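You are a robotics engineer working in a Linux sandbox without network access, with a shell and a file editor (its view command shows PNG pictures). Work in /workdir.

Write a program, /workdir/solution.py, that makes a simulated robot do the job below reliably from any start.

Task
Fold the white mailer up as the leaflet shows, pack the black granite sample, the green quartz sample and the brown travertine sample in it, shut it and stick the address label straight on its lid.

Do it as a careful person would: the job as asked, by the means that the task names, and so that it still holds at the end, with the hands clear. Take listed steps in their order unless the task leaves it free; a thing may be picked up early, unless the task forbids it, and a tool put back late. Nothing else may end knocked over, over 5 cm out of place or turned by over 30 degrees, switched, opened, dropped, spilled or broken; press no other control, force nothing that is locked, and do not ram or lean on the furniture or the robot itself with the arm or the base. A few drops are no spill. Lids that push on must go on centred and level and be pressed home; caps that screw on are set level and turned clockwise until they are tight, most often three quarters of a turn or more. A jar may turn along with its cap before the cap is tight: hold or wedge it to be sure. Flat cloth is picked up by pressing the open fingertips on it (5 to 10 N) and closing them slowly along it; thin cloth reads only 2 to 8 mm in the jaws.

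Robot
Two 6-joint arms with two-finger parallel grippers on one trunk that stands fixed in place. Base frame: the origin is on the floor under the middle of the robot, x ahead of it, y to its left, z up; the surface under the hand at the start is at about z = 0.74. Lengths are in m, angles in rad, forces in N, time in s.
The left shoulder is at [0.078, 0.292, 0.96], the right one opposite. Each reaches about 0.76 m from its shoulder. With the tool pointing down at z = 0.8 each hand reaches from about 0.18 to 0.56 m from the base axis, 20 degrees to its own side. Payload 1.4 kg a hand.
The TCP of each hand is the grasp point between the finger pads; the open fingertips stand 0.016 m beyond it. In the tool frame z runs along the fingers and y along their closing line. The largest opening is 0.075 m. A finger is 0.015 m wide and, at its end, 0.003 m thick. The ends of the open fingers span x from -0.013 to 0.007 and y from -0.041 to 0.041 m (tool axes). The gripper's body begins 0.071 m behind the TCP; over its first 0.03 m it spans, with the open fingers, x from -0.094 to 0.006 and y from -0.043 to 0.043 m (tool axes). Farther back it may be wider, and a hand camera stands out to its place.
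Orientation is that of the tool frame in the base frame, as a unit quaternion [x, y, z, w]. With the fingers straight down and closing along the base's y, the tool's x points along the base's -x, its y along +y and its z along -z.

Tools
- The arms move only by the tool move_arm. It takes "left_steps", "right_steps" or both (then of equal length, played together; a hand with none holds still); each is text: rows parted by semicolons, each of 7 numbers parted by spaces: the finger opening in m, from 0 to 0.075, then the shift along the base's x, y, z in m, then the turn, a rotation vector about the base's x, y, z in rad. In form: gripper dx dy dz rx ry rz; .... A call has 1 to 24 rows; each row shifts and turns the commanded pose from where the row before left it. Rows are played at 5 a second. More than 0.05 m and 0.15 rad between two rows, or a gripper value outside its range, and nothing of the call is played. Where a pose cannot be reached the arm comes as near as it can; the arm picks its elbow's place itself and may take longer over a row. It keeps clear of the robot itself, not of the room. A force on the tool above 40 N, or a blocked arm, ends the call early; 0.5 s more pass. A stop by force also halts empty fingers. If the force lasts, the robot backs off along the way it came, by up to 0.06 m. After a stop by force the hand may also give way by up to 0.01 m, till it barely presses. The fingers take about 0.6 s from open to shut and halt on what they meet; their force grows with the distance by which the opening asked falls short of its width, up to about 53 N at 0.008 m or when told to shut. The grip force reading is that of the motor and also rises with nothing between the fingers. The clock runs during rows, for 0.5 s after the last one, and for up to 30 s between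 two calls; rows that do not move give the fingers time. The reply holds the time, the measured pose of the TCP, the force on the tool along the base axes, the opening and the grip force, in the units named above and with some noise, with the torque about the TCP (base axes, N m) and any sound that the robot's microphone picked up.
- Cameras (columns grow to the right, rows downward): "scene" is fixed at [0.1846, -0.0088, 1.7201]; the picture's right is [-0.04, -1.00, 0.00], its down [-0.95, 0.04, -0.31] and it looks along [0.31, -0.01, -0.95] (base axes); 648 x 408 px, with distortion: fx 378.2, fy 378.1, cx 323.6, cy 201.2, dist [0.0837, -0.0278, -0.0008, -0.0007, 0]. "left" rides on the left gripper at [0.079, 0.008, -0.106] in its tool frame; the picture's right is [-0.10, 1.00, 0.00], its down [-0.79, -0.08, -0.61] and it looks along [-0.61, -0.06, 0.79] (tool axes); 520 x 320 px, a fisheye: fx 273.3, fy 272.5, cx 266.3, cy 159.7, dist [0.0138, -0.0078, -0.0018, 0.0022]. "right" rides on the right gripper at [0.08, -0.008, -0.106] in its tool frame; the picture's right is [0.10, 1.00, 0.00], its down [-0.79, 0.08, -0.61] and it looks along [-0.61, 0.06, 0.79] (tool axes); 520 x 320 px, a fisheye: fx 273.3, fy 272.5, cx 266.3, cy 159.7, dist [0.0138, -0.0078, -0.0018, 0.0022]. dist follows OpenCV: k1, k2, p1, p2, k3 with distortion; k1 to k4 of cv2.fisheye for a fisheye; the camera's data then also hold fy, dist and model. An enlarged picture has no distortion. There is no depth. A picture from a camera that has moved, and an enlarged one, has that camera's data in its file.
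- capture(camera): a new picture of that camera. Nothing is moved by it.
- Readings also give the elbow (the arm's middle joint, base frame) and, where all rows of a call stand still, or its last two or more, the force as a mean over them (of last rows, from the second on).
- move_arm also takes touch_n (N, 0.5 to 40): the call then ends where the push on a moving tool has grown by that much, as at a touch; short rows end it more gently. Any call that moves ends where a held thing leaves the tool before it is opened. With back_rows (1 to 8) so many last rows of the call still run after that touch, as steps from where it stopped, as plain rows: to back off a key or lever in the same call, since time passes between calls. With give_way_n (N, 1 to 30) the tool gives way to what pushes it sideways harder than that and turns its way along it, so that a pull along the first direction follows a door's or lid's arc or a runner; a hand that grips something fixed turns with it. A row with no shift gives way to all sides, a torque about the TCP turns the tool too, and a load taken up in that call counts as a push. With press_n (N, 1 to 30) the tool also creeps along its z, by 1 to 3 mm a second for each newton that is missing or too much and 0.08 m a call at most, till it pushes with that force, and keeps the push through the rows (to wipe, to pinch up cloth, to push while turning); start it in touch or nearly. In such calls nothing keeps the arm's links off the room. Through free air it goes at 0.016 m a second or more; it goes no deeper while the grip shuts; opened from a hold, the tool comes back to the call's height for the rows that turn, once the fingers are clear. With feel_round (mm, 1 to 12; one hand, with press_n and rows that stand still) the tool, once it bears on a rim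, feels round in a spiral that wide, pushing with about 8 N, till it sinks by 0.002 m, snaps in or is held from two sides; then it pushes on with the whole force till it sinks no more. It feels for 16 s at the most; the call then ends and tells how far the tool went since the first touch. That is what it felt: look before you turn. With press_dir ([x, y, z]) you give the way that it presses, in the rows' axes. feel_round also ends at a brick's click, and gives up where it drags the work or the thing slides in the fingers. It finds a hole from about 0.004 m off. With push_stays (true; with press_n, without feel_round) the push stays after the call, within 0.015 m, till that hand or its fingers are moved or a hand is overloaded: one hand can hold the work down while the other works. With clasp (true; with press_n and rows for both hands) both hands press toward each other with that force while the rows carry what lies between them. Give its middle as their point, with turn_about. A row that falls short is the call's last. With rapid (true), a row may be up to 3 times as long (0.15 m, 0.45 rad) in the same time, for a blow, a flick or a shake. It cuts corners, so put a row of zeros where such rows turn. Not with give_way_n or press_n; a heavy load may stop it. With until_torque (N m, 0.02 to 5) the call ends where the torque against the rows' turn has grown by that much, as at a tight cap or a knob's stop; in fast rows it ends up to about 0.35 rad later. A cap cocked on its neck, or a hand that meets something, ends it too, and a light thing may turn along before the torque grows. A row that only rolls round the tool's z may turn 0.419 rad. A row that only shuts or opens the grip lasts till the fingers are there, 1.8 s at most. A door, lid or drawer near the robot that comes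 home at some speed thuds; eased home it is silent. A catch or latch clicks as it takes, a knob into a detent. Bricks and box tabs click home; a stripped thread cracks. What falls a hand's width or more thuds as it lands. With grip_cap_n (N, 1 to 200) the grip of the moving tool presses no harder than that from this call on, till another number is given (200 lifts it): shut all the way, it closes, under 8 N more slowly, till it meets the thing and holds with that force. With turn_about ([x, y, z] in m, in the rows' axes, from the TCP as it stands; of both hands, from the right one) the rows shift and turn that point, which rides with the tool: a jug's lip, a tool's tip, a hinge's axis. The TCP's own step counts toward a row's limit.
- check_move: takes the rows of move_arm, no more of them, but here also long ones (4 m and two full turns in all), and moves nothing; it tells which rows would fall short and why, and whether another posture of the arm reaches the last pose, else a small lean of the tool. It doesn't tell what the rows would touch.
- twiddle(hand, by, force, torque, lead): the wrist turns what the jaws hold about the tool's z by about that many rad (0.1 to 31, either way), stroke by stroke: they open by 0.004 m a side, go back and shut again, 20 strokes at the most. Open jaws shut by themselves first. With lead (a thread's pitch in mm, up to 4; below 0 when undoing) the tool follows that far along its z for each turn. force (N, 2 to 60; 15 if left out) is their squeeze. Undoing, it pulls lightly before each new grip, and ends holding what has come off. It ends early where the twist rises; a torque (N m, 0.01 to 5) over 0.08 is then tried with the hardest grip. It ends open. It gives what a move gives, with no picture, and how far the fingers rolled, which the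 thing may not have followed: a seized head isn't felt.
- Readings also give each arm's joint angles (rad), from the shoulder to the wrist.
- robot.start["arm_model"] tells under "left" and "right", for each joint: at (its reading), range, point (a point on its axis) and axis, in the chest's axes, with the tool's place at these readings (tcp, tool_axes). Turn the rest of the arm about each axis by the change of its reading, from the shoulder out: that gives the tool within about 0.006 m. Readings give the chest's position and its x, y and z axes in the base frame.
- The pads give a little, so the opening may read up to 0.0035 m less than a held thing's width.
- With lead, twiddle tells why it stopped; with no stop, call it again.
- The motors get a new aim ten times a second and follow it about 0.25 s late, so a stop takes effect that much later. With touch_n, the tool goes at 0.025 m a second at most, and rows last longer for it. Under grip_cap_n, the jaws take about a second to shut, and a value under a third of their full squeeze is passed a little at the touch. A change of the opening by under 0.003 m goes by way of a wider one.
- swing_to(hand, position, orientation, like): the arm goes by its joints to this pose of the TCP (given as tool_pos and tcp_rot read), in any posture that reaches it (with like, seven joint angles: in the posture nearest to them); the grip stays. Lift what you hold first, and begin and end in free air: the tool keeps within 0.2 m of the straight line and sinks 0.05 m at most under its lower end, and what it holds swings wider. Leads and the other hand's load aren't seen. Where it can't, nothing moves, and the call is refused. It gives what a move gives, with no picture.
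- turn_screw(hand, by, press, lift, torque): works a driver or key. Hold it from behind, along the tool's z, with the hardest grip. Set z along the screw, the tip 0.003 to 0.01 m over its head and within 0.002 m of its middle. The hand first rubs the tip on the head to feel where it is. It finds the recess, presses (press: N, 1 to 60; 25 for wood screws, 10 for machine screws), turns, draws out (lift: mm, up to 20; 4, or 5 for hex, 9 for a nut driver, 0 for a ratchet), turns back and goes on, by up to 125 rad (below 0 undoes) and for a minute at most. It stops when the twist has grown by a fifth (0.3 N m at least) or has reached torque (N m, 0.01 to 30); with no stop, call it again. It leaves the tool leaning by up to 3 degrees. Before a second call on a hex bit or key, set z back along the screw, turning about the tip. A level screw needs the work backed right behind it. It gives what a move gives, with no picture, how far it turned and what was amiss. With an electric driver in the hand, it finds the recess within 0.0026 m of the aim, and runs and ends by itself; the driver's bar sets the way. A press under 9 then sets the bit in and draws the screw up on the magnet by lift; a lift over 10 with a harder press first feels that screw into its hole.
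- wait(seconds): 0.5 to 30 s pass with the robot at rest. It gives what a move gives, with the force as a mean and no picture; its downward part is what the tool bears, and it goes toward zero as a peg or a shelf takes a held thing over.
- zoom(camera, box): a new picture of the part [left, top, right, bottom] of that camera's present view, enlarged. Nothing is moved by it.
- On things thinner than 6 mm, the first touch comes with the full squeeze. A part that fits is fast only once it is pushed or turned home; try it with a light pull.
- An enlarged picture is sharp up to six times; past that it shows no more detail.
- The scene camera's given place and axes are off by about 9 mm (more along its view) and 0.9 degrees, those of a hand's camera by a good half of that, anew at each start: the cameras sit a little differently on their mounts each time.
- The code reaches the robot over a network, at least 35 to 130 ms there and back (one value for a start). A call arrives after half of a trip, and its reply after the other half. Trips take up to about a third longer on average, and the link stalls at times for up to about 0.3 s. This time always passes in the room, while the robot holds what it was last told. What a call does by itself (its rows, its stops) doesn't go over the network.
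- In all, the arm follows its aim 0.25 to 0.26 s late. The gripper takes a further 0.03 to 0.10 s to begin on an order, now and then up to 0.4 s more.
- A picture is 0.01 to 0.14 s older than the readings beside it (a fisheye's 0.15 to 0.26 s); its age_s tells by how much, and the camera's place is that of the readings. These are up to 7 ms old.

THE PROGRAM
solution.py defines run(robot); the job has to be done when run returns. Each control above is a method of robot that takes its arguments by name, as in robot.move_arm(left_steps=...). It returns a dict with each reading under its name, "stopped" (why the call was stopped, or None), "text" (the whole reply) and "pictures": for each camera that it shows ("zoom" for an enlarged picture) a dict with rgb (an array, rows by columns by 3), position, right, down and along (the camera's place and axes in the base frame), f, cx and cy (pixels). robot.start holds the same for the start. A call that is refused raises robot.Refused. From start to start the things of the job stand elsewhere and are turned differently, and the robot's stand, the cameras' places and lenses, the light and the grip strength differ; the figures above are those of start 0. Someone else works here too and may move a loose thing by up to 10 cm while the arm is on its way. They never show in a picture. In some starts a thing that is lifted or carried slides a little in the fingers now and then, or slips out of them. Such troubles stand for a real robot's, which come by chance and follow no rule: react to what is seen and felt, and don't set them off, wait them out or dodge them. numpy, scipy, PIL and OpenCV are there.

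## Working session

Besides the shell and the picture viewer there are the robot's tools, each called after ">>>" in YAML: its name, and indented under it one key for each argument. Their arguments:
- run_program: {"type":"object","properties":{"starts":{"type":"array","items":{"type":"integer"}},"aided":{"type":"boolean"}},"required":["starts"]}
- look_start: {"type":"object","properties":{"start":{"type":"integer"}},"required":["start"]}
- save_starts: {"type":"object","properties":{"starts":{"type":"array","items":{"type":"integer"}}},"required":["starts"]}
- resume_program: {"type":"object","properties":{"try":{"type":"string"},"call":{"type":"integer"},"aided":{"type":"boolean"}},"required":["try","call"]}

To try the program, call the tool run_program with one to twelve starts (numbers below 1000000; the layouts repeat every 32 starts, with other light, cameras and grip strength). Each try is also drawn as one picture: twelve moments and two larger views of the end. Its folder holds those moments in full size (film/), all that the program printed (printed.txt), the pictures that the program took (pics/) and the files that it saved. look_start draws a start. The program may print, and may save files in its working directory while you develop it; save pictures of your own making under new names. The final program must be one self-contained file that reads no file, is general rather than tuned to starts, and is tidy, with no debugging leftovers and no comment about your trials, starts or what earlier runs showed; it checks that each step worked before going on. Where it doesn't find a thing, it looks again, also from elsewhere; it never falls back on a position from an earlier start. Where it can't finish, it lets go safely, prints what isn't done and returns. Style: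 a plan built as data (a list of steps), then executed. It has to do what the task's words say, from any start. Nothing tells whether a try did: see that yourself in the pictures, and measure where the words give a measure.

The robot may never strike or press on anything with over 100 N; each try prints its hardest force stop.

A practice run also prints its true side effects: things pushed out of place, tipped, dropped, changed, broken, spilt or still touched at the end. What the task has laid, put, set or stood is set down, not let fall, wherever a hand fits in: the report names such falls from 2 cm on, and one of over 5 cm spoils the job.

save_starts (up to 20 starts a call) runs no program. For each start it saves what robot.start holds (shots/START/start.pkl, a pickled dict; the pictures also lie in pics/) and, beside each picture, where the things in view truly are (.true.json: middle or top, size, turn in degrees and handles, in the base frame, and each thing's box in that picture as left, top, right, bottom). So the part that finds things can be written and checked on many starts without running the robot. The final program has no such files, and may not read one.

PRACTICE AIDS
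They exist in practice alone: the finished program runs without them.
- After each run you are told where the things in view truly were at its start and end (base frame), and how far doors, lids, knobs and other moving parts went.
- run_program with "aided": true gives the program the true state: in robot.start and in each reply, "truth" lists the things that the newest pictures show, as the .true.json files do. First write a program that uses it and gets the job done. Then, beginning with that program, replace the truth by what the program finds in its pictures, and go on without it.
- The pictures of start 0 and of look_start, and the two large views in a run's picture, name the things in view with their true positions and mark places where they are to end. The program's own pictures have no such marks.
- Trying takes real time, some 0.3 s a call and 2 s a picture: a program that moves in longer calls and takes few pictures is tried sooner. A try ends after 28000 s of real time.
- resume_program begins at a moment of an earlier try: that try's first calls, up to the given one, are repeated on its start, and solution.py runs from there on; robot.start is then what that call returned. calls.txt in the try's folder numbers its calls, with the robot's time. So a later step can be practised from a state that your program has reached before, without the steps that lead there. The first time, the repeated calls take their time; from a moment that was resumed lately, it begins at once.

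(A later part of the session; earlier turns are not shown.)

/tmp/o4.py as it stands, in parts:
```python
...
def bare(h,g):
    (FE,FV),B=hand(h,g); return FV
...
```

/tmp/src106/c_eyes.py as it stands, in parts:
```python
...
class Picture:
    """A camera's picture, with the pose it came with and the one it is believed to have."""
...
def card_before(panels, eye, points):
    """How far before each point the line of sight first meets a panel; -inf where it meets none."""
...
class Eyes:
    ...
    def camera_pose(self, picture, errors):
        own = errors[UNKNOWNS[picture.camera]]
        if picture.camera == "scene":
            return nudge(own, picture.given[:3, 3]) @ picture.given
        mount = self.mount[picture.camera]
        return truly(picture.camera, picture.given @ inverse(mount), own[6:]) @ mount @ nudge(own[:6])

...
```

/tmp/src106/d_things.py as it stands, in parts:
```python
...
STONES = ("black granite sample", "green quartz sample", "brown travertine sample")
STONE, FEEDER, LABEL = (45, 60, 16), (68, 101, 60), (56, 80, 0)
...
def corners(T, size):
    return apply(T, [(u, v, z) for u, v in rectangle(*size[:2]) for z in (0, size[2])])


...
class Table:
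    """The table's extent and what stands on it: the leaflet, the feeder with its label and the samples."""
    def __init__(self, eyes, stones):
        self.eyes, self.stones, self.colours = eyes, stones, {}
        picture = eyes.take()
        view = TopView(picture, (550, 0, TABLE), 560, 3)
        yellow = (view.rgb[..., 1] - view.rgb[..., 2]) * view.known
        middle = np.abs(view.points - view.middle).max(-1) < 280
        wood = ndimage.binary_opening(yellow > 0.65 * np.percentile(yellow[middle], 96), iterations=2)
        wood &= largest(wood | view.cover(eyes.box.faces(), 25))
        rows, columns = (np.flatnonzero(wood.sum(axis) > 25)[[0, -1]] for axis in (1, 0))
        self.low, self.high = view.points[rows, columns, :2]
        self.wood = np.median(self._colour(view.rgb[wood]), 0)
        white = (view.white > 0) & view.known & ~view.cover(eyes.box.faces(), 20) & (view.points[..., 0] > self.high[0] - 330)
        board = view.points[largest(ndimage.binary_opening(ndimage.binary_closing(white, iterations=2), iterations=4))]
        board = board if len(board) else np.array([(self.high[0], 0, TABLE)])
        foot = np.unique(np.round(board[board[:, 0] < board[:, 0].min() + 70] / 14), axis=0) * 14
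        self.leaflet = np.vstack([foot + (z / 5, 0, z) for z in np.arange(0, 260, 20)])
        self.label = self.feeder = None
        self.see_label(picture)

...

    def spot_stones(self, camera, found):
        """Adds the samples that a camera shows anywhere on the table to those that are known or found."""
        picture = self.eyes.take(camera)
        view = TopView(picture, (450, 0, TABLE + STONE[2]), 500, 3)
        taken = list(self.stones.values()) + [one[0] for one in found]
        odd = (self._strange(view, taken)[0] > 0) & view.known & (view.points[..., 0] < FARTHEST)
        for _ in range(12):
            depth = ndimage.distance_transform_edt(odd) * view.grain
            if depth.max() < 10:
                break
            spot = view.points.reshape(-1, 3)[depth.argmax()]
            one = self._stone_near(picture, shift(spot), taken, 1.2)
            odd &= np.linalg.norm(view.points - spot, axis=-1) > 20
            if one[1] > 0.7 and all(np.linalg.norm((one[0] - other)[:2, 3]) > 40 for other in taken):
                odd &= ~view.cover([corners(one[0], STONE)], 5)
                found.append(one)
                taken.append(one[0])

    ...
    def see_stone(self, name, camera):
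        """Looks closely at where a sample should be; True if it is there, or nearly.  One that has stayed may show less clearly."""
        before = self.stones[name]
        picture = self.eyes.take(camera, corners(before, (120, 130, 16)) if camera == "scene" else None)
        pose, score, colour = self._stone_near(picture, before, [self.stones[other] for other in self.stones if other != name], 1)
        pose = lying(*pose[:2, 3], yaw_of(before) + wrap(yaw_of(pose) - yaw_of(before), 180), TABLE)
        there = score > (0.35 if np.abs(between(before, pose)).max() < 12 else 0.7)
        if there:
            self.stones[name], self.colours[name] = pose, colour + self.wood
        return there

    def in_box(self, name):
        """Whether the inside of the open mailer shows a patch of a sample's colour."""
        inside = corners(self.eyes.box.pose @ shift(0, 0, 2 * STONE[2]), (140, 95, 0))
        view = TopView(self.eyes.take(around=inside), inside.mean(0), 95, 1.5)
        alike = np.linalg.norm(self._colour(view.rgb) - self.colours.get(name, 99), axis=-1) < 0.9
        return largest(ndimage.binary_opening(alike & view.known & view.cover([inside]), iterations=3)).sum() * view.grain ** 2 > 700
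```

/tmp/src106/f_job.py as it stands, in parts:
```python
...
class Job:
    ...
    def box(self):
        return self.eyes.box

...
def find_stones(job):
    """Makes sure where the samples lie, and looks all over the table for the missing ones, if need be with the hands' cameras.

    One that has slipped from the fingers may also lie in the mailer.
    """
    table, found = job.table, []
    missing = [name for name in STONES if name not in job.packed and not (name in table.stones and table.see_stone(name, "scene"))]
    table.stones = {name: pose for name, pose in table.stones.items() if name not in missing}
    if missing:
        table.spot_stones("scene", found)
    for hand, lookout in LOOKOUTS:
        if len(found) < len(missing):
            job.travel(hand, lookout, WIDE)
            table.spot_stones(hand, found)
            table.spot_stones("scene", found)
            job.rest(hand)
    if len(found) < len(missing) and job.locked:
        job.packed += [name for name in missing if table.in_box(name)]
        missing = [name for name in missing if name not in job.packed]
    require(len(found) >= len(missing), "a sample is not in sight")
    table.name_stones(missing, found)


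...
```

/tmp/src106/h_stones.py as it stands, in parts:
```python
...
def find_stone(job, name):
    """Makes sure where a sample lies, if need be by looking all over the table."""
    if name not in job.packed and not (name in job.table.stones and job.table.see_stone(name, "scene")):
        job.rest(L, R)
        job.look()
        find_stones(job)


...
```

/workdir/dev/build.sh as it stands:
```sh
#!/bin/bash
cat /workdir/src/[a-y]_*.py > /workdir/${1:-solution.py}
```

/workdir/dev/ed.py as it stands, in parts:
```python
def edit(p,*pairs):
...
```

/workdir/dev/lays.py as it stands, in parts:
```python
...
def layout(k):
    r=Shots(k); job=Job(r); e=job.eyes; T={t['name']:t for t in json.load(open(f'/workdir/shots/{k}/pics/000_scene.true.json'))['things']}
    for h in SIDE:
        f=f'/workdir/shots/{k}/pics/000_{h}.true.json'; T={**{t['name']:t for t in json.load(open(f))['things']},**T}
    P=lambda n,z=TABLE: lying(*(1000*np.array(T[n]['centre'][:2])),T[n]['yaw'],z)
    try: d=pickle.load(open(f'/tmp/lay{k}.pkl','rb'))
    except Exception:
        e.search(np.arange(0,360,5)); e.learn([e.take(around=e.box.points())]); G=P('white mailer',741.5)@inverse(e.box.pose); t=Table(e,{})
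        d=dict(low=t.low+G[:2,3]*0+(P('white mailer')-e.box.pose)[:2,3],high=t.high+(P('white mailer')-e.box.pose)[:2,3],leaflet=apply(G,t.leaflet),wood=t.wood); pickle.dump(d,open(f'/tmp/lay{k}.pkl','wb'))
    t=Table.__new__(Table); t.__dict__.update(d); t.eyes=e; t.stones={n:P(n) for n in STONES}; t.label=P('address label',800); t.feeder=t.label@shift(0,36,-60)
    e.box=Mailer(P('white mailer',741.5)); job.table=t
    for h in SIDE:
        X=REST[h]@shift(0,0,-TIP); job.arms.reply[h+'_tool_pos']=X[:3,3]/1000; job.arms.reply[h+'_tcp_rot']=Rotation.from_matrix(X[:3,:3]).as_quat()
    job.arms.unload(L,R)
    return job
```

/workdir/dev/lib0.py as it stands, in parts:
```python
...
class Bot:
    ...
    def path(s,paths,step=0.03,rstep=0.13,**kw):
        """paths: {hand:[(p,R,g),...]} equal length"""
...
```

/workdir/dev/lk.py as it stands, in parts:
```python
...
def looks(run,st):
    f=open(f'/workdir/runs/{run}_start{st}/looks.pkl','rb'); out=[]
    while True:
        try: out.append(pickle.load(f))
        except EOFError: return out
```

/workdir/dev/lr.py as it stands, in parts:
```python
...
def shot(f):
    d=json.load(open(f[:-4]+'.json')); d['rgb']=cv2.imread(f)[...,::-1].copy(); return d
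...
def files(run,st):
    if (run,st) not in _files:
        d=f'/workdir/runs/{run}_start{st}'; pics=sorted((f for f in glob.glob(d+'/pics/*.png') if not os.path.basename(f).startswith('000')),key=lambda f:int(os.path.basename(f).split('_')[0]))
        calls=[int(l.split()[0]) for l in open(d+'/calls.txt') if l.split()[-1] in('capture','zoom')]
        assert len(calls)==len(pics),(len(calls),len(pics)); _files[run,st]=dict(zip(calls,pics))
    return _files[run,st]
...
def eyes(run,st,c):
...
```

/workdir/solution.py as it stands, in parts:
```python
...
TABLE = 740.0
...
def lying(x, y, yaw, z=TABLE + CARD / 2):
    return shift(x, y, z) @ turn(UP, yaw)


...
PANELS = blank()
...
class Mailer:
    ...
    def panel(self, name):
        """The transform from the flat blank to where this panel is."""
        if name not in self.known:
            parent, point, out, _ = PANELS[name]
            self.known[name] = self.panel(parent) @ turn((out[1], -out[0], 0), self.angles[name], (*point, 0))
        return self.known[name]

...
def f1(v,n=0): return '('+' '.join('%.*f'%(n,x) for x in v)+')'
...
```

```bash
cd /workdir; dev/build.sh; awk '/== 80 /{p=1} /== 90 /{p=0} p' runs/106_start190/log.txt | grep -v "     [LR] (" | cut -c1-62 | awk '!(/look/ && p){print} {p=/look/}' | head -90; grep "table (" runs/106_start190/log.txt | cut -c1-200; cat runs/106_start190/printed.txt | tail -5 | cut -c1-200
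```

```text
[356 612s] == 80 pack_stone green quartz sample cpu42 wall1711
[357 612s] stone green scene False (539 224) 
[359 617s] look  0.75  (403 88 -84) front=86 back=87 lid=-2 fl
[360 617s] stone green scene False (539 224) 
[361 617s] stone brown scene True (602 267) 
[372 643s] stone green right False (591 -78) 
[374 648s] stone green scene False (591 -78) 
[375 648s] look  0.77  (403 88 -84) front=86 back=87 lid=-2 fl
[376 648s] stone green scene False (591 -78) 
[377 648s] stone brown scene True (602 267) 
[388 675s] stone green right False (587 -65) 
[390 680s] stone green scene False (587 -65) 
[391 680s] look  0.77  (403 88 -84) front=86 back=88 lid=-3 fl
[392 680s] stone green scene False (587 -65) 
[393 680s] stone brown scene True (602 267) 
[404 706s] stone green right False (586 -74) 
[406 711s] stone green scene False (586 -74) 
[407 711s] look  0.77  (403 88 -84) front=86 back=88 lid=-3 fl
[408 711s] stone green scene False (586 -74) 
[409 711s] stone brown scene True (602 267) 
[418 733s] TROUBLE the green quartz sample cannot be gripped p
[420 733s] look  0.77  (403 88 -84) front=86 back=87 lid=-3 fl
[420 733s] == 80 pack_stone green quartz sample cpu85 wall1979
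[421 733s] stone green scene False (589 -68) 
[422 733s] look  0.76  (403 88 -84) front=86 back=88 lid=-3 fl
[423 733s] stone green scene False (589 -68) 
[424 733s] stone brown scene True (601 267) 
[435 761s] stone green right False (585 -67) 
[437 766s] stone green scene False (585 -67) 
[438 766s] look  0.78  (403 88 -84) front=86 back=87 lid=-3 fl
[439 766s] stone green scene False (585 -67) 
[440 766s] stone brown scene True (601 267) 
[451 791s] stone green right False (589 -73) 
[453 796s] stone green scene False (589 -73) 
[454 796s] look  0.77  (403 88 -84) front=86 back=88 lid=-3 fl
[455 796s] stone green scene False (589 -73) 
[456 796s] stone brown scene True (601 267) 
[467 821s] stone green right False (580 -76) 
[469 826s] stone green scene False (580 -76) 
[470 826s] look  0.77  (403 88 -84) front=86 back=88 lid=-3 fl
[471 826s] stone green scene False (580 -76) 
[472 826s] stone brown scene True (601 267) 
[481 847s] TROUBLE the green quartz sample cannot be gripped p
[483 847s] look  0.78  (403 88 -84) front=86 back=87 lid=-3 fl
[483 847s] == 80 pack_stone green quartz sample cpu123 wall221
[484 847s] stone green scene False (581 -70) 
[485 847s] look  0.77  (403 88 -84) front=86 back=88 lid=-3 fl
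[486 847s] stone green scene False (581 -70) 
[487 847s] stone brown scene True (601 267) 
[498 874s] stone green right False (590 -73) 
[500 878s] stone green scene False (590 -73) 
[501 878s] look  0.78  (403 88 -84) front=86 back=88 lid=-3 fl
[502 878s] stone green scene False (590 -73) 
[503 878s] stone brown scene True (601 267) 
[514 905s] stone green right False (586 -73) 
[516 909s] stone green scene False (586 -73) 
[517 909s] look  0.77  (403 88 -84) front=86 back=88 lid=-3 fl
[518 909s] stone green scene False (586 -73) 
[519 909s] stone brown scene True (601 267) 
[530 935s] stone green right False (585 -72) 
[532 940s] stone green scene False (585 -72) 
[533 940s] look  0.77  (403 88 -84) front=86 back=88 lid=-3 fl
[534 940s] stone green scene False (585 -72) 
[535 940s] stone brown scene True (601 267) 
[546 967s] stone green right False (593 -73) 
[548 972s] stone green scene False (593 -73) 
[549 972s] look  0.78  (403 88 -84) front=86 back=88 lid=-3 fl
[550 972s] stone green scene False (593 -73) 
[551 972s] stone brown scene True (601 267) 
[560 994s] TROUBLE the green quartz sample does not stay in pl
[562 994s] look  0.78  (403 88 -84) front=86 back=88 lid=-3 fl
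[562 994s] == 80 pack_stone green quartz sample cpu173 wall254
[563 994s] stone green scene False (591 -78) 
[564 994s] look  0.77  (403 88 -84) front=86 back=88 lid=-3 fl
[565 994s] stone green scene False (591 -78) 
[566 994s] stone brown scene True (601 267) 
[577 1021s] stone green right False (589 -74) 
[579 1028s] stone green scene False (589 -74) 
[580 1028s] look  0.77  (402 88 -84) front=86 back=87 lid=-3 f
[581 1028s] stone green scene False (589 -74) 
[582 1028s] stone brown scene True (601 267) 
[593 1055s] stone green right False (586 -73) 
[595 1062s] stone green scene False (586 -73) 
[596 1062s] look  0.78  (402 88 -84) front=86 back=87 lid=-3 f
[597 1062s] stone green scene False (586 -73) 
[598 1062s] stone brown scene True (601 267) 
[609 1087s] stone green right False (584 -66) 
[611 1092s] stone green scene False (584 -66) 
[612 1092s] look  0.75  (402 91 -83) front=86 back=87 lid=-2 f
[613 1092s] stone green scene False (584 -66) 
[56 68s] table (217 -351) (928 369) leaflet 728 carrier left stuck [] slide 0 start(397 50 -92) twist(20 -40 0) topple(325 -30 0) sides(390 90 -85) gr>l15(539 224) bl>l30(659 320)
```

View /workdir/runs/106_start190/film.png

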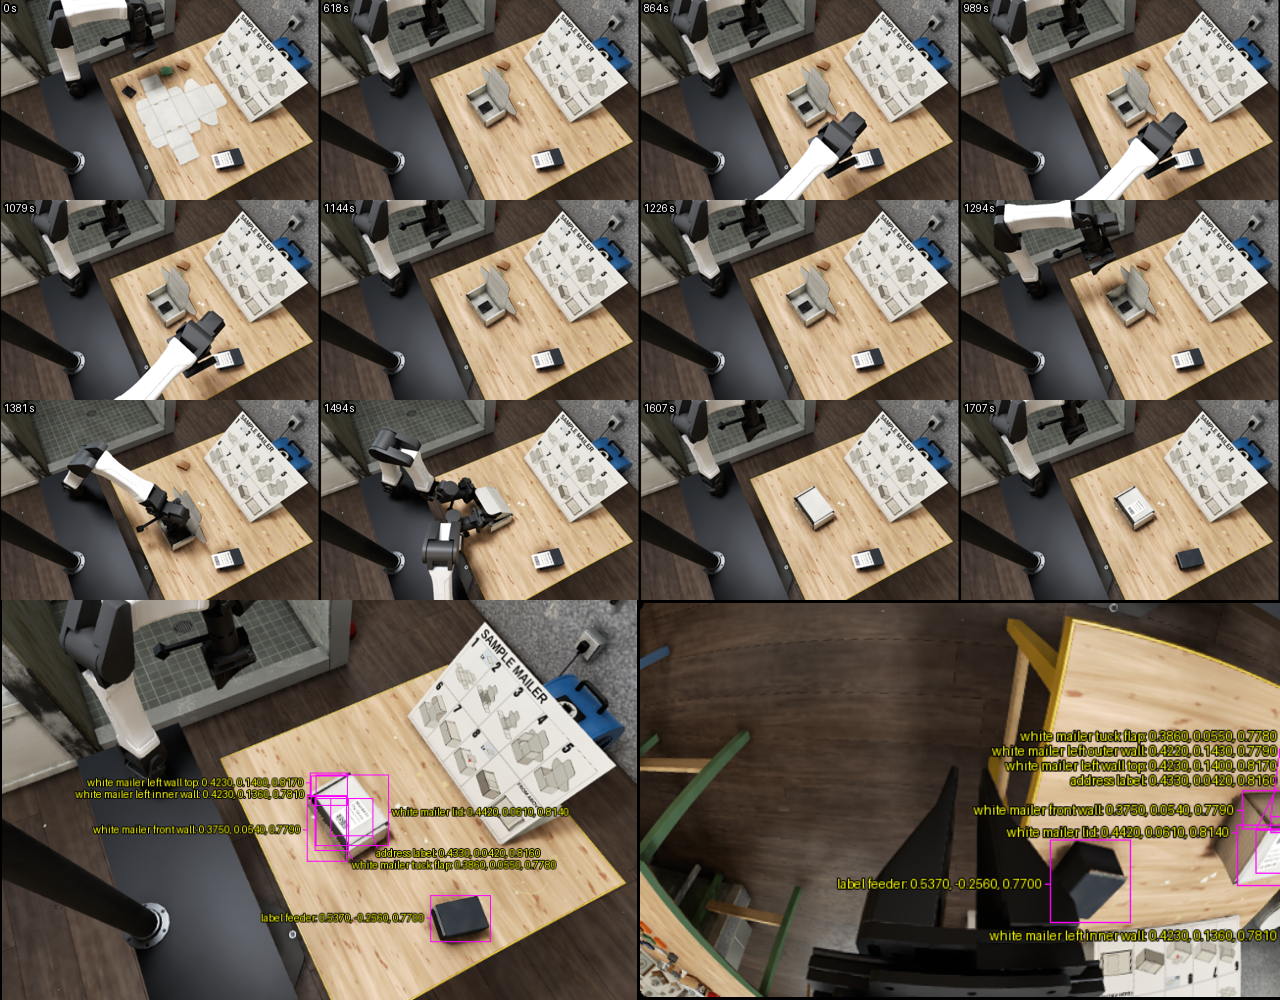

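```bash
cd /workdir/dev; cat > /tmp/q.py <<'E'
from ed import edit
edit('src/d_things.py',
('self.eyes, self.stones, self.colours = eyes, stones, {}','self.eyes, self.stones, self.colours, self.bare = eyes, stones, {}, []'),
('''            if one[1] > 0.7 and all(''','''            if one[1] > 0.7 and self._seen_bare(one[0]) < 2 and all('''),
('''    def spot_stones(self''','''    def _seen_bare(self, pose):
        """How often a hand's camera has shown from close by that no sample lies at a pose."""
        return sum(np.linalg.norm(spot - pose[:2, 3]) < 25 for spot in self.bare)

    def spot_stones(self'''),
('''            self.stones[name], self.colours[name] = pose, colour + self.wood
        return there
''','''            self.stones[name], self.colours[name] = pose, colour + self.wood
        elif camera != "scene":
            self.bare.append(before[:2, 3])
        return there

    def has_stayed(self, name):
        """Whether a sample is still at its place; one that the mailer hides is left for a hand's camera to make sure of."""
        if name not in self.stones:
            return False
        panels, pose = {panel: self.eyes.box.panel(panel) for panel in PANELS}, self.stones[name]
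        hidden = np.isfinite(card_before(panels, self.eyes.whole.pose[:3, 3], corners(pose, STONE))).mean() > 0.3
        return self.see_stone(name, "scene") or hidden and not self._seen_bare(pose)
'''))
edit('src/f_job.py',('''not (name in table.stones and table.see_stone(name, "scene"))]''','''not table.has_stayed(name)]'''))
edit('src/h_stones.py',('''not (name in job.table.stones and job.table.see_stone(name, "scene")):''','''not job.table.has_stayed(name):'''))
edit('dev/lays.py',('t.eyes=e;','t.eyes=e; t.colours={}; t.bare=[];'))
E
python3 - < /tmp/q.py; cat > /tmp/t.py <<'E'
import sys; sys.path.insert(0,'/workdir/dev')
from lr import *
Fs=files('106','190'); Ls=looks('106','190'); Ls=list(Ls.values()) if isinstance(Ls,dict) else Ls
c=[c for c in Ls if c['box'].angles['left inner']>80][3]; e=eyes('106','190',c)
p=Picture(shot([f for f in Fs.values() if f.endswith('scene.png')][-1])); p.pose=e.camera_pose(p,e.errors); e.whole=p; print(f1(e.box.pose[:3,3]),f1(p.pose[:3,3]))
t=Table.__new__(Table); t.eyes=e; t.bare=[]; t.see_stone=lambda *a:False
for xy in ((539,224),(602,267),(587,-72),(300,250)):
    t.stones={'a':lying(*xy,-100,TABLE)}; print(xy,t.has_stayed('a'),end=' ')
t.stones={'a':lying(539,224,-100,TABLE)}; t.bare=[np.array([540,220.])]; print(t.has_stayed('a'),t.has_stayed('b'))
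from lays import *
job=layout(3); job.table.stones={}; find_stones(job); find_stones(job); print({n:f1(p[:2,3]) for n,p in job.table.stones.items()},[job.table.in_box(n) for n in STONES])
E
python3 /tmp/t.py & timeout 80 python3 dry.py 1 3 2>&1 | tail -4 | cut -c1-200; wait; ./build.sh; cd ..; python3 -c "
import solution; print(len(solution.PLAN))"; grep -n "whole" src/c_eyes.py | head -3; rm -rf __pycache__
```

```text
(403 88 741) (188 -300 1775)
(539, 224) True (602, 267) False (587, -72) False (300, 250) False False False
{'green quartz sample': '(320 164)', 'brown travertine sample': '(571 211)', 'black granite sample': '(515 301)'} [np.True_, np.True_, np.False_]
== 3 r r calls 374 t 737 cpu 27 
   50 raiseside:291R=arm11
   104 foldflap:125L=arm10 foldflap:125R=arm10
   112 beardown:12L=spare1 beardown:13L=spare1 beardown:14L=spare3 beardown:15L=spare3 smoothlabel:221L=spare1
12
223:        self.whole = Picture(robot.start["pictures"]["scene"])
240:            self.whole.pose = self.camera_pose(self.whole, self.errors)
241:            pixels, size = self.whole.pixels(around), np.array(self.whole.rgb.shape[1::-1])
```

>>> run_program:
  starts: [179,180,183,185,186,187,191,201,206,222]
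  aided: false

```text
start 179: the program ran to its end; ended at 986 s after 603 calls; force stops 0; side effects: none; picture: runs/107_start179/film.png
truly, at the start (base frame, m): white mailer middle [0.395, -0.112, 0.741], turned -105.0 degrees; black granite sample middle [0.556, 0.1, 0.748], turned 138.0 degrees; white mailer inside top [0.399, -0.113, 0.743], turned -105.0 degrees; green quartz sample middle [0.29, 0.147, 0.748], turned -131.0 degrees; brown travertine sample middle [0.641, 0.156, 0.748], turned -16.0 degrees; address label middle [0.482, -0.391, 0.8], turned -58.0 degrees; white mailer right front ear middle [0.281, -0.188, 0.741], turned to -0.0 degrees (shut 90.0, open 0.0); white mailer front wall middle [0.307, -0.088, 0.741], turned to -0.0 degrees (shut 90.0, open 0.0); white mailer right outer wall middle [0.363, -0.229, 0.741], turned to -0.0 degrees (shut 90.0, open 0.0); white mailer right wall top middle [0.353, -0.268, 0.741], turned to 0.0 degrees (shut 90.0, open 0.0); white mailer right inner wall middle [0.342, -0.307, 0.741], turned to 0.0 degrees (shut 90.0, open 0.0); white mailer right back ear middle [0.455, -0.236, 0.741], turned to 0.0 degrees (shut 90.0, open 0.0); white mailer left front ear middle [0.336, 0.012, 0.741], turned to -0.0 degrees (shut 90.0, open 0.0); white mailer back wall middle [0.484, -0.136, 0.741], turned to -0.0 degrees (shut 90.0, open 0.0); white mailer left outer wall middle [0.427, 0.005, 0.741], turned to -0.0 degrees (shut 90.0, open 0.0); white mailer left back ear middle [0.51, -0.035, 0.741], turned to 0.0 degrees (shut 90.0, open 0.0)
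truly, at the end (base frame, m): white mailer middle [0.428, -0.062, 0.741], turned -90.0 degrees; address label middle [0.425, -0.085, 0.815], turned -90.0 degrees; label feeder middle [0.512, -0.372, 0.77], turned -58.0 degrees; white mailer right wall top middle [0.429, -0.142, 0.817], turned to 88.7 degrees (shut 90.0, open 0.0); white mailer right front ear middle [0.395, -0.143, 0.78], turned to 89.4 degrees (shut 90.0, open 0.0); white mailer right outer wall middle [0.429, -0.146, 0.779], turned to 89.6 degrees (shut 90.0, open 0.0); white mailer right inner wall middle [0.429, -0.139, 0.78], turned to 90.7 degrees (shut 90.0, open 0.0); white mailer right lid wing middle [0.438, -0.135, 0.786], turned to 89.2 degrees (shut 90.0, open 0.0); white mailer right back ear middle [0.461, -0.142, 0.779], turned to 89.4 degrees (shut 90.0, open 0.0); white mailer front wall middle [0.37, -0.063, 0.778], turned to 84.2 degrees (shut 90.0, open 0.0); white mailer tuck flap middle [0.38, -0.063, 0.778], turned to 82.1 degrees (shut 90.0, open 0.0); white mailer lid middle [0.435, -0.062, 0.814], turned to 96.9 degrees (shut 90.0, open 0.0)
truly, parts that move: white mailer right front ear turns from 90 (shut) to 0 (open) degrees: -0 at the start, -0 to 139.6 on the way, 89.4 at the end; white mailer front wall turns from 90 (shut) to 0 (open) degrees: -0 at the start, -0.2 to 132.9 on the way, 84.2 at the end; white mailer right outer wall turns from 90 (shut) to 0 (open) degrees: -0 at the start, -0.3 to 91.3 on the way, 89.6 at the end; white mailer right wall top turns from 90 (shut) to 0 (open) degrees: 0 at the start, 0 to 97.8 on the way, 88.7 at the end; white mailer right inner wall turns from 90 (shut) to 0 (open) degrees: 0 at the start, 0 to 111 on the way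, 90.7 at the end; white mailer right back ear turns from 90 (shut) to 0 (open) degrees: 0 at the start, 0 to 136.3 on the way, 89.4 at the end; white mailer left front ear turns from 90 (shut) to 0 (open) degrees: -0 at the start, -0 to 157.2 on the way, 89.4 at the end; white mailer back wall turns from 90 (shut) to 0 (open) degrees: -0 at the start, -0.6 to 126.3 on the way, 85.6 at the end
solution.py:705: RuntimeWarning: overflow encountered in multiply
  return cv2.distanceTransform(1 - mask, cv2.DIST_L2, 5) * self.grain <= rim if rim else mask > 0
The mailer is folded, packed, shut and labelled.

start 180: the program ran to its end; ended at 1031 s after 654 calls; force stops 1, the hardest at 40 N; side effects: none; picture: runs/107_start180/film.png
truly, at the start (base frame, m): white mailer middle [0.386, -0.01, 0.741], turned -100.0 degrees; black granite sample middle [0.259, 0.16, 0.748], turned 62.0 degrees; white mailer inside top [0.389, -0.01, 0.743], turned -100.0 degrees; green quartz sample middle [0.568, 0.147, 0.748], turned -62.0 degrees; brown travertine sample middle [0.297, 0.248, 0.748], turned 48.0 degrees; address label middle [0.489, -0.304, 0.8], turned -119.0 degrees; white mailer left wall top middle [0.413, 0.15, 0.741], turned to 0.0 degrees (shut 90.0, open 0.0); white mailer left inner wall middle [0.419, 0.189, 0.741], turned to 0.0 degrees (shut 90.0, open 0.0); white mailer left front ear middle [0.314, 0.108, 0.741], turned to -0.0 degrees (shut 90.0, open 0.0); white mailer left outer wall middle [0.406, 0.109, 0.741], turned to -0.0 degrees (shut 90.0, open 0.0); white mailer right front ear middle [0.279, -0.097, 0.741], turned to -0.0 degrees (shut 90.0, open 0.0); white mailer front wall middle [0.296, 0.005, 0.741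], turned to -0.0 degrees (shut 90.0, open 0.0); white mailer right outer wall middle [0.365, -0.129, 0.741], turned to -0.0 degrees (shut 90.0, open 0.0); white mailer right wall top middle [0.358, -0.169, 0.741], turned to 0.0 degrees (shut 90.0, open 0.0); white mailer left back ear middle [0.492, 0.078, 0.741], turned to 0.0 degrees (shut 90.0, open 0.0); white mailer right inner wall middle [0.352, -0.209, 0.741], turned to 0.0 degrees (shut 90.0, open 0.0)
truly, at the end (base frame, m): white mailer middle [0.442, 0.069, 0.741], turned -88.0 degrees; address label middle [0.441, 0.049, 0.816], turned -89.0 degrees; label feeder middle [0.52, -0.321, 0.77], turned -119.0 degrees; white mailer left wall top middle [0.44, 0.149, 0.817], turned to 85.7 degrees (shut 90.0, open 0.0); white mailer left front ear middle [0.406, 0.148, 0.78], turned to 89.4 degrees (shut 90.0, open 0.0); white mailer left outer wall middle [0.44, 0.152, 0.779], turned to 89.6 degrees (shut 90.0, open 0.0); white mailer left inner wall middle [0.44, 0.145, 0.78], turned to 93.8 degrees (shut 90.0, open 0.0); white mailer left lid wing middle [0.449, 0.141, 0.786], turned to 89.2 degrees (shut 90.0, open 0.0); white mailer left back ear middle [0.472, 0.15, 0.779], turned to 89.5 degrees (shut 90.0, open 0.0); white mailer front wall middle [0.384, 0.067, 0.778], turned to 83.7 degrees (shut 90.0, open 0.0); white mailer tuck flap middle [0.394, 0.067, 0.778], turned to 83.1 degrees (shut 90.0, open 0.0); white mailer lid middle [0.449, 0.069, 0.814], turned to 96.0 degrees (shut 90.0, open 0.0)
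truly, parts that move: white mailer left wall top turns from 90 (shut) to 0 (open) degrees: 0 at the start, -11.9 to 92.6 on the way, 85.7 at the end; white mailer left inner wall turns from 90 (shut) to 0 (open) degrees: 0 at the start, -12.9 to 110.4 on the way, 93.8 at the end; white mailer left front ear turns from 90 (shut) to 0 (open) degrees: -0 at the start, -0.9 to 156.7 on the way, 89.4 at the end; white mailer left outer wall turns from 90 (shut) to 0 (open) degrees: -0 at the start, -7.5 to 90.3 on the way, 89.6 at the end; white mailer right front ear turns from 90 (shut) to 0 (open) degrees: -0 at the start, -0 to 138.8 on the way, 89.4 at the end; white mailer front wall turns from 90 (shut) to 0 (open) degrees: -0 at the start, -0.4 to 130.2 on the way, 83.7 at the end; white mailer right outer wall turns from 90 (shut) to 0 (open) degrees: -0 at the start, -0.1 to 92.6 on the way, 89.6 at the end; white mailer right wall top turns from 90 (shut) to 0 (open) degrees: 0 at the start, -0.1 to 98.7 on the way, 90 at the end
solution.py:705: RuntimeWarning: overflow encountered in multiply
  return cv2.distanceTransform(1 - mask, cv2.DIST_L2, 5) * self.grain <= rim if rim else mask > 0
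Trouble with the step 'fold the front and the back wall up': stopped in row 2 (right hand): the force on the tool passed its limit at 40 N (the readings are from after the stop); the commanded pose is now the measured one
The mailer is folded, packed, shut and labelled.

start 183: the program ran to its end; ended at 1034 s after 655 calls; force stops 0; side effects: none; picture: runs/107_start183/film.png
truly, at the start (base frame, m): white mailer middle [0.386, -0.008, 0.741], turned -112.0 degrees; black granite sample middle [0.331, 0.189, 0.748], turned 120.0 degrees; white mailer inside top [0.39, -0.009, 0.743], turned -112.0 degrees; green quartz sample middle [0.425, 0.258, 0.748], turned 86.0 degrees; brown travertine sample middle [0.596, 0.222, 0.748], turned 155.0 degrees; address label middle [0.602, -0.274, 0.8], turned -94.0 degrees; white mailer right outer wall middle [0.34, -0.12, 0.741], turned to -0.0 degrees (shut 90.0, open 0.0); white mailer right front ear middle [0.263, -0.07, 0.741], turned to -0.0 degrees (shut 90.0, open 0.0); white mailer right wall top middle [0.325, -0.158, 0.741], turned to 0.0 degrees (shut 90.0, open 0.0); white mailer left front ear middle [0.342, 0.123, 0.741], turned to -0.0 degrees (shut 90.0, open 0.0); white mailer right inner wall middle [0.309, -0.195, 0.741], turned to 0.0 degrees (shut 90.0, open 0.0); white mailer front wall middle [0.302, 0.027, 0.741], turned to -0.0 degrees (shut 90.0, open 0.0); white mailer right back ear middle [0.43, -0.138, 0.741], turned to 0.0 degrees (shut 90.0, open 0.0); white mailer left inner wall middle [0.463, 0.179, 0.741], turned to 0.0 degrees (shut 90.0, open 0.0); white mailer left wall top middle [0.448, 0.142, 0.741], turned to 0.0 degrees (shut 90.0, open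 0.0); white mailer back wall middle [0.471, -0.043, 0.741], turned to -0.0 degrees (shut 90.0, open 0.0)
truly, at the end (base frame, m): white mailer middle [0.428, 0.076, 0.741], turned -93.0 degrees; address label middle [0.425, 0.057, 0.816], turned -93.0 degrees; white mailer left wall top middle [0.432, 0.156, 0.817], turned to 83.4 degrees (shut 90.0, open 0.0); white mailer left front ear middle [0.399, 0.157, 0.78], turned to 89.5 degrees (shut 90.0, open 0.0); white mailer left outer wall middle [0.432, 0.159, 0.779], turned to 89.6 degrees (shut 90.0, open 0.0); white mailer left inner wall middle [0.432, 0.152, 0.78], turned to 96.0 degrees (shut 90.0, open 0.0); white mailer left lid wing middle [0.439, 0.148, 0.786], turned to 89.2 degrees (shut 90.0, open 0.0); white mailer left back ear middle [0.464, 0.154, 0.779], turned to 89.5 degrees (shut 90.0, open 0.0); white mailer front wall middle [0.371, 0.079, 0.778], turned to 84.9 degrees (shut 90.0, open 0.0); white mailer tuck flap middle [0.379, 0.078, 0.778], turned to 84.2 degrees (shut 90.0, open 0.0); white mailer lid middle [0.433, 0.076, 0.814], turned to 95.0 degrees (shut 90.0, open 0.0); label feeder middle [0.638, -0.276, 0.77], turned -94.0 degrees; white mailer back wall middle [0.484, 0.073, 0.779], turned to 87.5 degrees (shut 90.0, open 0.0)
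truly, parts that move: white mailer right outer wall turns from 90 (shut) to 0 (open) degrees: -0 at the start, -6.7 to 90.5 on the way, 89.6 at the end; white mailer right front ear turns from 90 (shut) to 0 (open) degrees: -0 at the start, -0 to 138.9 on the way, 89.5 at the end; white mailer right wall top turns from 90 (shut) to 0 (open) degrees: 0 at the start, -11.3 to 98.1 on the way, 82.6 at the end; white mailer left front ear turns from 90 (shut) to 0 (open) degrees: -0 at the start, -0 to 156.6 on the way, 89.5 at the end; white mailer right inner wall turns from 90 (shut) to 0 (open) degrees: 0 at the start, -11.8 to 109.8 on the way, 96.8 at the end; white mailer front wall turns from 90 (shut) to 0 (open) degrees: -0 at the start, -0 to 132.7 on the way, 84.9 at the end; white mailer right back ear turns from 90 (shut) to 0 (open) degrees: 0 at the start, -1.4 to 132.9 on the way, 89.5 at the end; white mailer left inner wall turns from 90 (shut) to 0 (open) degrees: 0 at the start, 0 to 111.1 on the way, 96 at the end
solution.py:705: RuntimeWarning: overflow encountered in multiply
  return cv2.distanceTransform(1 - mask, cv2.DIST_L2, 5) * self.grain <= rim if rim else mask > 0
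Trouble with the step 'pack the brown travertine sample': the left hand has missed the brown travertine sample
The mailer is folded, packed, shut and labelled.

start 185: the program ran to its end; ended at 999 s after 587 calls; force stops 0; side effects: none; picture: runs/107_start185/film.png
truly, at the start (base frame, m): white mailer middle [0.33, 0.023, 0.741], turned -72.0 degrees; black granite sample middle [0.48, 0.351, 0.748], turned -161.0 degrees; white mailer inside top [0.334, 0.024, 0.743], turned -72.0 degrees; green quartz sample middle [0.599, 0.329, 0.748], turned -64.0 degrees; brown travertine sample middle [0.3, 0.364, 0.748], turned -65.0 degrees; address label middle [0.54, -0.237, 0.8], turned -70.0 degrees; white mailer left inner wall middle [0.268, 0.215, 0.741], turned to 0.0 degrees (shut 90.0, open 0.0); white mailer left wall top middle [0.281, 0.177, 0.741], turned to 0.0 degrees (shut 90.0, open 0.0); white mailer front wall middle [0.244, -0.005, 0.741], turned to -0.0 degrees (shut 90.0, open 0.0); white mailer left outer wall middle [0.293, 0.138, 0.741], turned to -0.0 degrees (shut 90.0, open 0.0); white mailer right front ear middle [0.277, -0.104, 0.741], turned to -0.0 degrees (shut 90.0, open 0.0); white mailer left back ear middle [0.384, 0.15, 0.741], turned to 0.0 degrees (shut 90.0, open 0.0); white mailer right outer wall middle [0.368, -0.092, 0.741], turned to -0.0 degrees (shut 90.0, open 0.0); white mailer left front ear middle [0.213, 0.094, 0.741], turned to -0.0 degrees (shut 90.0, open 0.0); white mailer right wall top middle [0.38, -0.131, 0.741], turned to 0.0 degrees (shut 90.0, open 0.0); white mailer back wall middle [0.418, 0.051, 0.741], turned to -0.0 degrees (shut 90.0, open 0.0)
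truly, at the end (base frame, m): white mailer middle [0.438, 0.066, 0.741], turned -86.0 degrees; address label middle [0.436, 0.044, 0.815], turned -84.0 degrees; white mailer left wall top middle [0.432, 0.146, 0.817], turned to 88.5 degrees (shut 90.0, open 0.0); white mailer left front ear middle [0.399, 0.143, 0.78], turned to 89.4 degrees (shut 90.0, open 0.0); white mailer left outer wall middle [0.432, 0.149, 0.779], turned to 89.6 degrees (shut 90.0, open 0.0); white mailer left inner wall middle [0.432, 0.142, 0.78], turned to 91.0 degrees (shut 90.0, open 0.0); white mailer left lid wing middle [0.442, 0.139, 0.786], turned to 89.2 degrees (shut 90.0, open 0.0); white mailer left back ear middle [0.464, 0.148, 0.779], turned to 89.4 degrees (shut 90.0, open 0.0); label feeder middle [0.574, -0.225, 0.77], turned -70.0 degrees; white mailer front wall middle [0.381, 0.062, 0.778], turned to 84.9 degrees (shut 90.0, open 0.0); white mailer tuck flap middle [0.39, 0.062, 0.778], turned to 82.3 degrees (shut 90.0, open 0.0); white mailer lid middle [0.445, 0.066, 0.814], turned to 96.8 degrees (shut 90.0, open 0.0)
truly, parts that move: white mailer left inner wall turns from 90 (shut) to 0 (open) degrees: 0 at the start, -11.8 to 111.2 on the way, 91 at the end; white mailer left wall top turns from 90 (shut) to 0 (open) degrees: 0 at the start, -11.3 to 96.6 on the way, 88.5 at the end; white mailer front wall turns from 90 (shut) to 0 (open) degrees: -0 at the start, -0.2 to 132 on the way, 84.9 at the end; white mailer left outer wall turns from 90 (shut) to 0 (open) degrees: -0 at the start, -6.7 to 90.3 on the way, 89.6 at the end; white mailer right front ear turns from 90 (shut) to 0 (open) degrees: -0 at the start, -0 to 136.3 on the way, 89.4 at the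 end; white mailer left back ear turns from 90 (shut) to 0 (open) degrees: 0 at the start, -1.4 to 150.9 on the way, 89.4 at the end; white mailer right outer wall turns from 90 (shut) to 0 (open) degrees: -0 at the start, -0.1 to 91.7 on the way, 89.6 at the end; white mailer left front ear turns from 90 (shut) to 0 (open) degrees: -0 at the start, -0 to 157.1 on the way, 89.4 at the end
solution.py:705: RuntimeWarning: overflow encountered in multiply
  return cv2.distanceTransform(1 - mask, cv2.DIST_L2, 5) * self.grain <= rim if rim else mask > 0
The mailer is folded, packed, shut and labelled.

start 186: the program ran to its end; ended at 974 s after 603 calls; force stops 0; side effects: none; picture: runs/107_start186/film.png
truly, at the start (base frame, m): white mailer middle [0.432, 0.056, 0.741], turned -97.0 degrees; black granite sample middle [0.332, 0.25, 0.748], turned 49.0 degrees; white mailer inside top [0.436, 0.055, 0.743], turned -97.0 degrees; green quartz sample middle [0.392, 0.352, 0.748], turned -6.0 degrees; brown travertine sample middle [0.491, 0.37, 0.748], turned 154.0 degrees; address label middle [0.593, -0.209, 0.8], turned -79.0 degrees; white mailer right front ear middle [0.329, -0.036, 0.741], turned to -0.0 degrees (shut 90.0, open 0.0); white mailer front wall middle [0.341, 0.068, 0.741], turned to 0.0 degrees (shut 90.0, open 0.0); white mailer left front ear middle [0.356, 0.171, 0.741], turned to -0.0 degrees (shut 90.0, open 0.0); white mailer right outer wall middle [0.416, -0.064, 0.741], turned to -0.0 degrees (shut 90.0, open 0.0); white mailer right wall top middle [0.411, -0.105, 0.741], turned to 0.0 degrees (shut 90.0, open 0.0); white mailer right inner wall middle [0.406, -0.144, 0.741], turned to 0.0 degrees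 (shut 90.0, open 0.0); white mailer left wall top middle [0.452, 0.217, 0.741], turned to 0.0 degrees (shut 90.0, open 0.0); white mailer left inner wall middle [0.458, 0.256, 0.741], turned to 0.0 degrees (shut 90.0, open 0.0); white mailer left outer wall middle [0.447, 0.176, 0.741], turned to -0.0 degrees (shut 90.0, open 0.0); white mailer right back ear middle [0.508, -0.059, 0.741], turned to 0.0 degrees (shut 90.0, open 0.0)
truly, at the end (base frame, m): white mailer middle [0.437, 0.065, 0.741], turned -91.0 degrees; address label middle [0.435, 0.044, 0.815], turned -90.0 degrees; white mailer left wall top middle [0.438, 0.145, 0.817], turned to 87.3 degrees (shut 90.0, open 0.0); white mailer left front ear middle [0.405, 0.146, 0.78], turned to 89.4 degrees (shut 90.0, open 0.0); white mailer left outer wall middle [0.438, 0.149, 0.779], turned to 89.6 degrees (shut 90.0, open 0.0); white mailer left inner wall middle [0.438, 0.142, 0.78], turned to 92.1 degrees (shut 90.0, open 0.0); white mailer left lid wing middle [0.447, 0.137, 0.786], turned to 89.2 degrees (shut 90.0, open 0.0); white mailer left back ear middle [0.471, 0.145, 0.779], turned to 89.4 degrees (shut 90.0, open 0.0); white mailer front wall middle [0.38, 0.066, 0.778], turned to 84.9 degrees (shut 90.0, open 0.0); white mailer tuck flap middle [0.389, 0.066, 0.778], turned to 82.1 degrees (shut 90.0, open 0.0); white mailer lid middle [0.444, 0.065, 0.814], turned to 96.9 degrees (shut 90.0, open 0.0)
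truly, parts that move: white mailer right front ear turns from 90 (shut) to 0 (open) degrees: -0 at the start, -0.3 to 138.8 on the way, 89.4 at the end; white mailer front wall turns from 90 (shut) to 0 (open) degrees: 0 at the start, -0.1 to 133 on the way, 84.9 at the end; white mailer left front ear turns from 90 (shut) to 0 (open) degrees: -0 at the start, -0 to 157 on the way, 89.4 at the end; white mailer right outer wall turns from 90 (shut) to 0 (open) degrees: -0 at the start, -6.7 to 90.6 on the way, 89.6 at the end; white mailer right wall top turns from 90 (shut) to 0 (open) degrees: 0 at the start, -11.2 to 99.2 on the way, 87.3 at the end; white mailer right inner wall turns from 90 (shut) to 0 (open) degrees: 0 at the start, -12 to 110.8 on the way, 92.2 at the end; white mailer left wall top turns from 90 (shut) to 0 (open) degrees: 0 at the start, 0 to 96.7 on the way, 87.3 at the end; white mailer left inner wall turns from 90 (shut) to 0 (open) degrees: 0 at the start, 0 to 110.7 on the way, 92.1 at the end
solution.py:705: RuntimeWarning: overflow encountered in multiply
  return cv2.distanceTransform(1 - mask, cv2.DIST_L2, 5) * self.grain <= rim if rim else mask > 0
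Trouble with the step 'pack the black granite sample': the black granite sample cannot be gripped
The mailer is folded, packed, shut and labelled.

start 187: the program ran to its end; ended at 849 s after 503 calls; force stops 0; side effects: none; picture: runs/107_start187/film.png
truly, at the start (base frame, m): white mailer middle [0.443, -0.024, 0.741], turned -106.0 degrees; black granite sample middle [0.39, 0.256, 0.748], turned 143.0 degrees; white mailer inside top [0.447, -0.025, 0.743], turned -106.0 degrees; green quartz sample middle [0.375, 0.166, 0.748], turned 105.0 degrees; brown travertine sample middle [0.595, 0.26, 0.748], turned -138.0 degrees; address label middle [0.617, -0.262, 0.8], turned -79.0 degrees; white mailer left front ear middle [0.386, 0.101, 0.741], turned to -0.0 degrees (shut 90.0, open 0.0); white mailer left wall top middle [0.489, 0.131, 0.741], turned to 0.0 degrees (shut 90.0, open 0.0); white mailer left outer wall middle [0.477, 0.092, 0.741], turned to -0.0 degrees (shut 90.0, open 0.0); white mailer left inner wall middle [0.5, 0.17, 0.741], turned to 0.0 degrees (shut 90.0, open 0.0); white mailer front wall middle [0.355, 0.002, 0.741], turned to -0.0 degrees (shut 90.0, open 0.0); white mailer left back ear middle [0.559, 0.05, 0.741], turned to 0.0 degrees (shut 90.0, open 0.0); white mailer right front ear middle [0.327, -0.098, 0.741], turned to -0.0 degrees (shut 90.0, open 0.0); white mailer back wall middle [0.531, -0.05, 0.741], turned to -0.0 degrees (shut 90.0, open 0.0); white mailer right inner wall middle [0.386, -0.218, 0.741], turned to 0.0 degrees (shut 90.0, open 0.0); white mailer right outer wall middle [0.409, -0.14, 0.741], turned to -0.0 degrees (shut 90.0, open 0.0)
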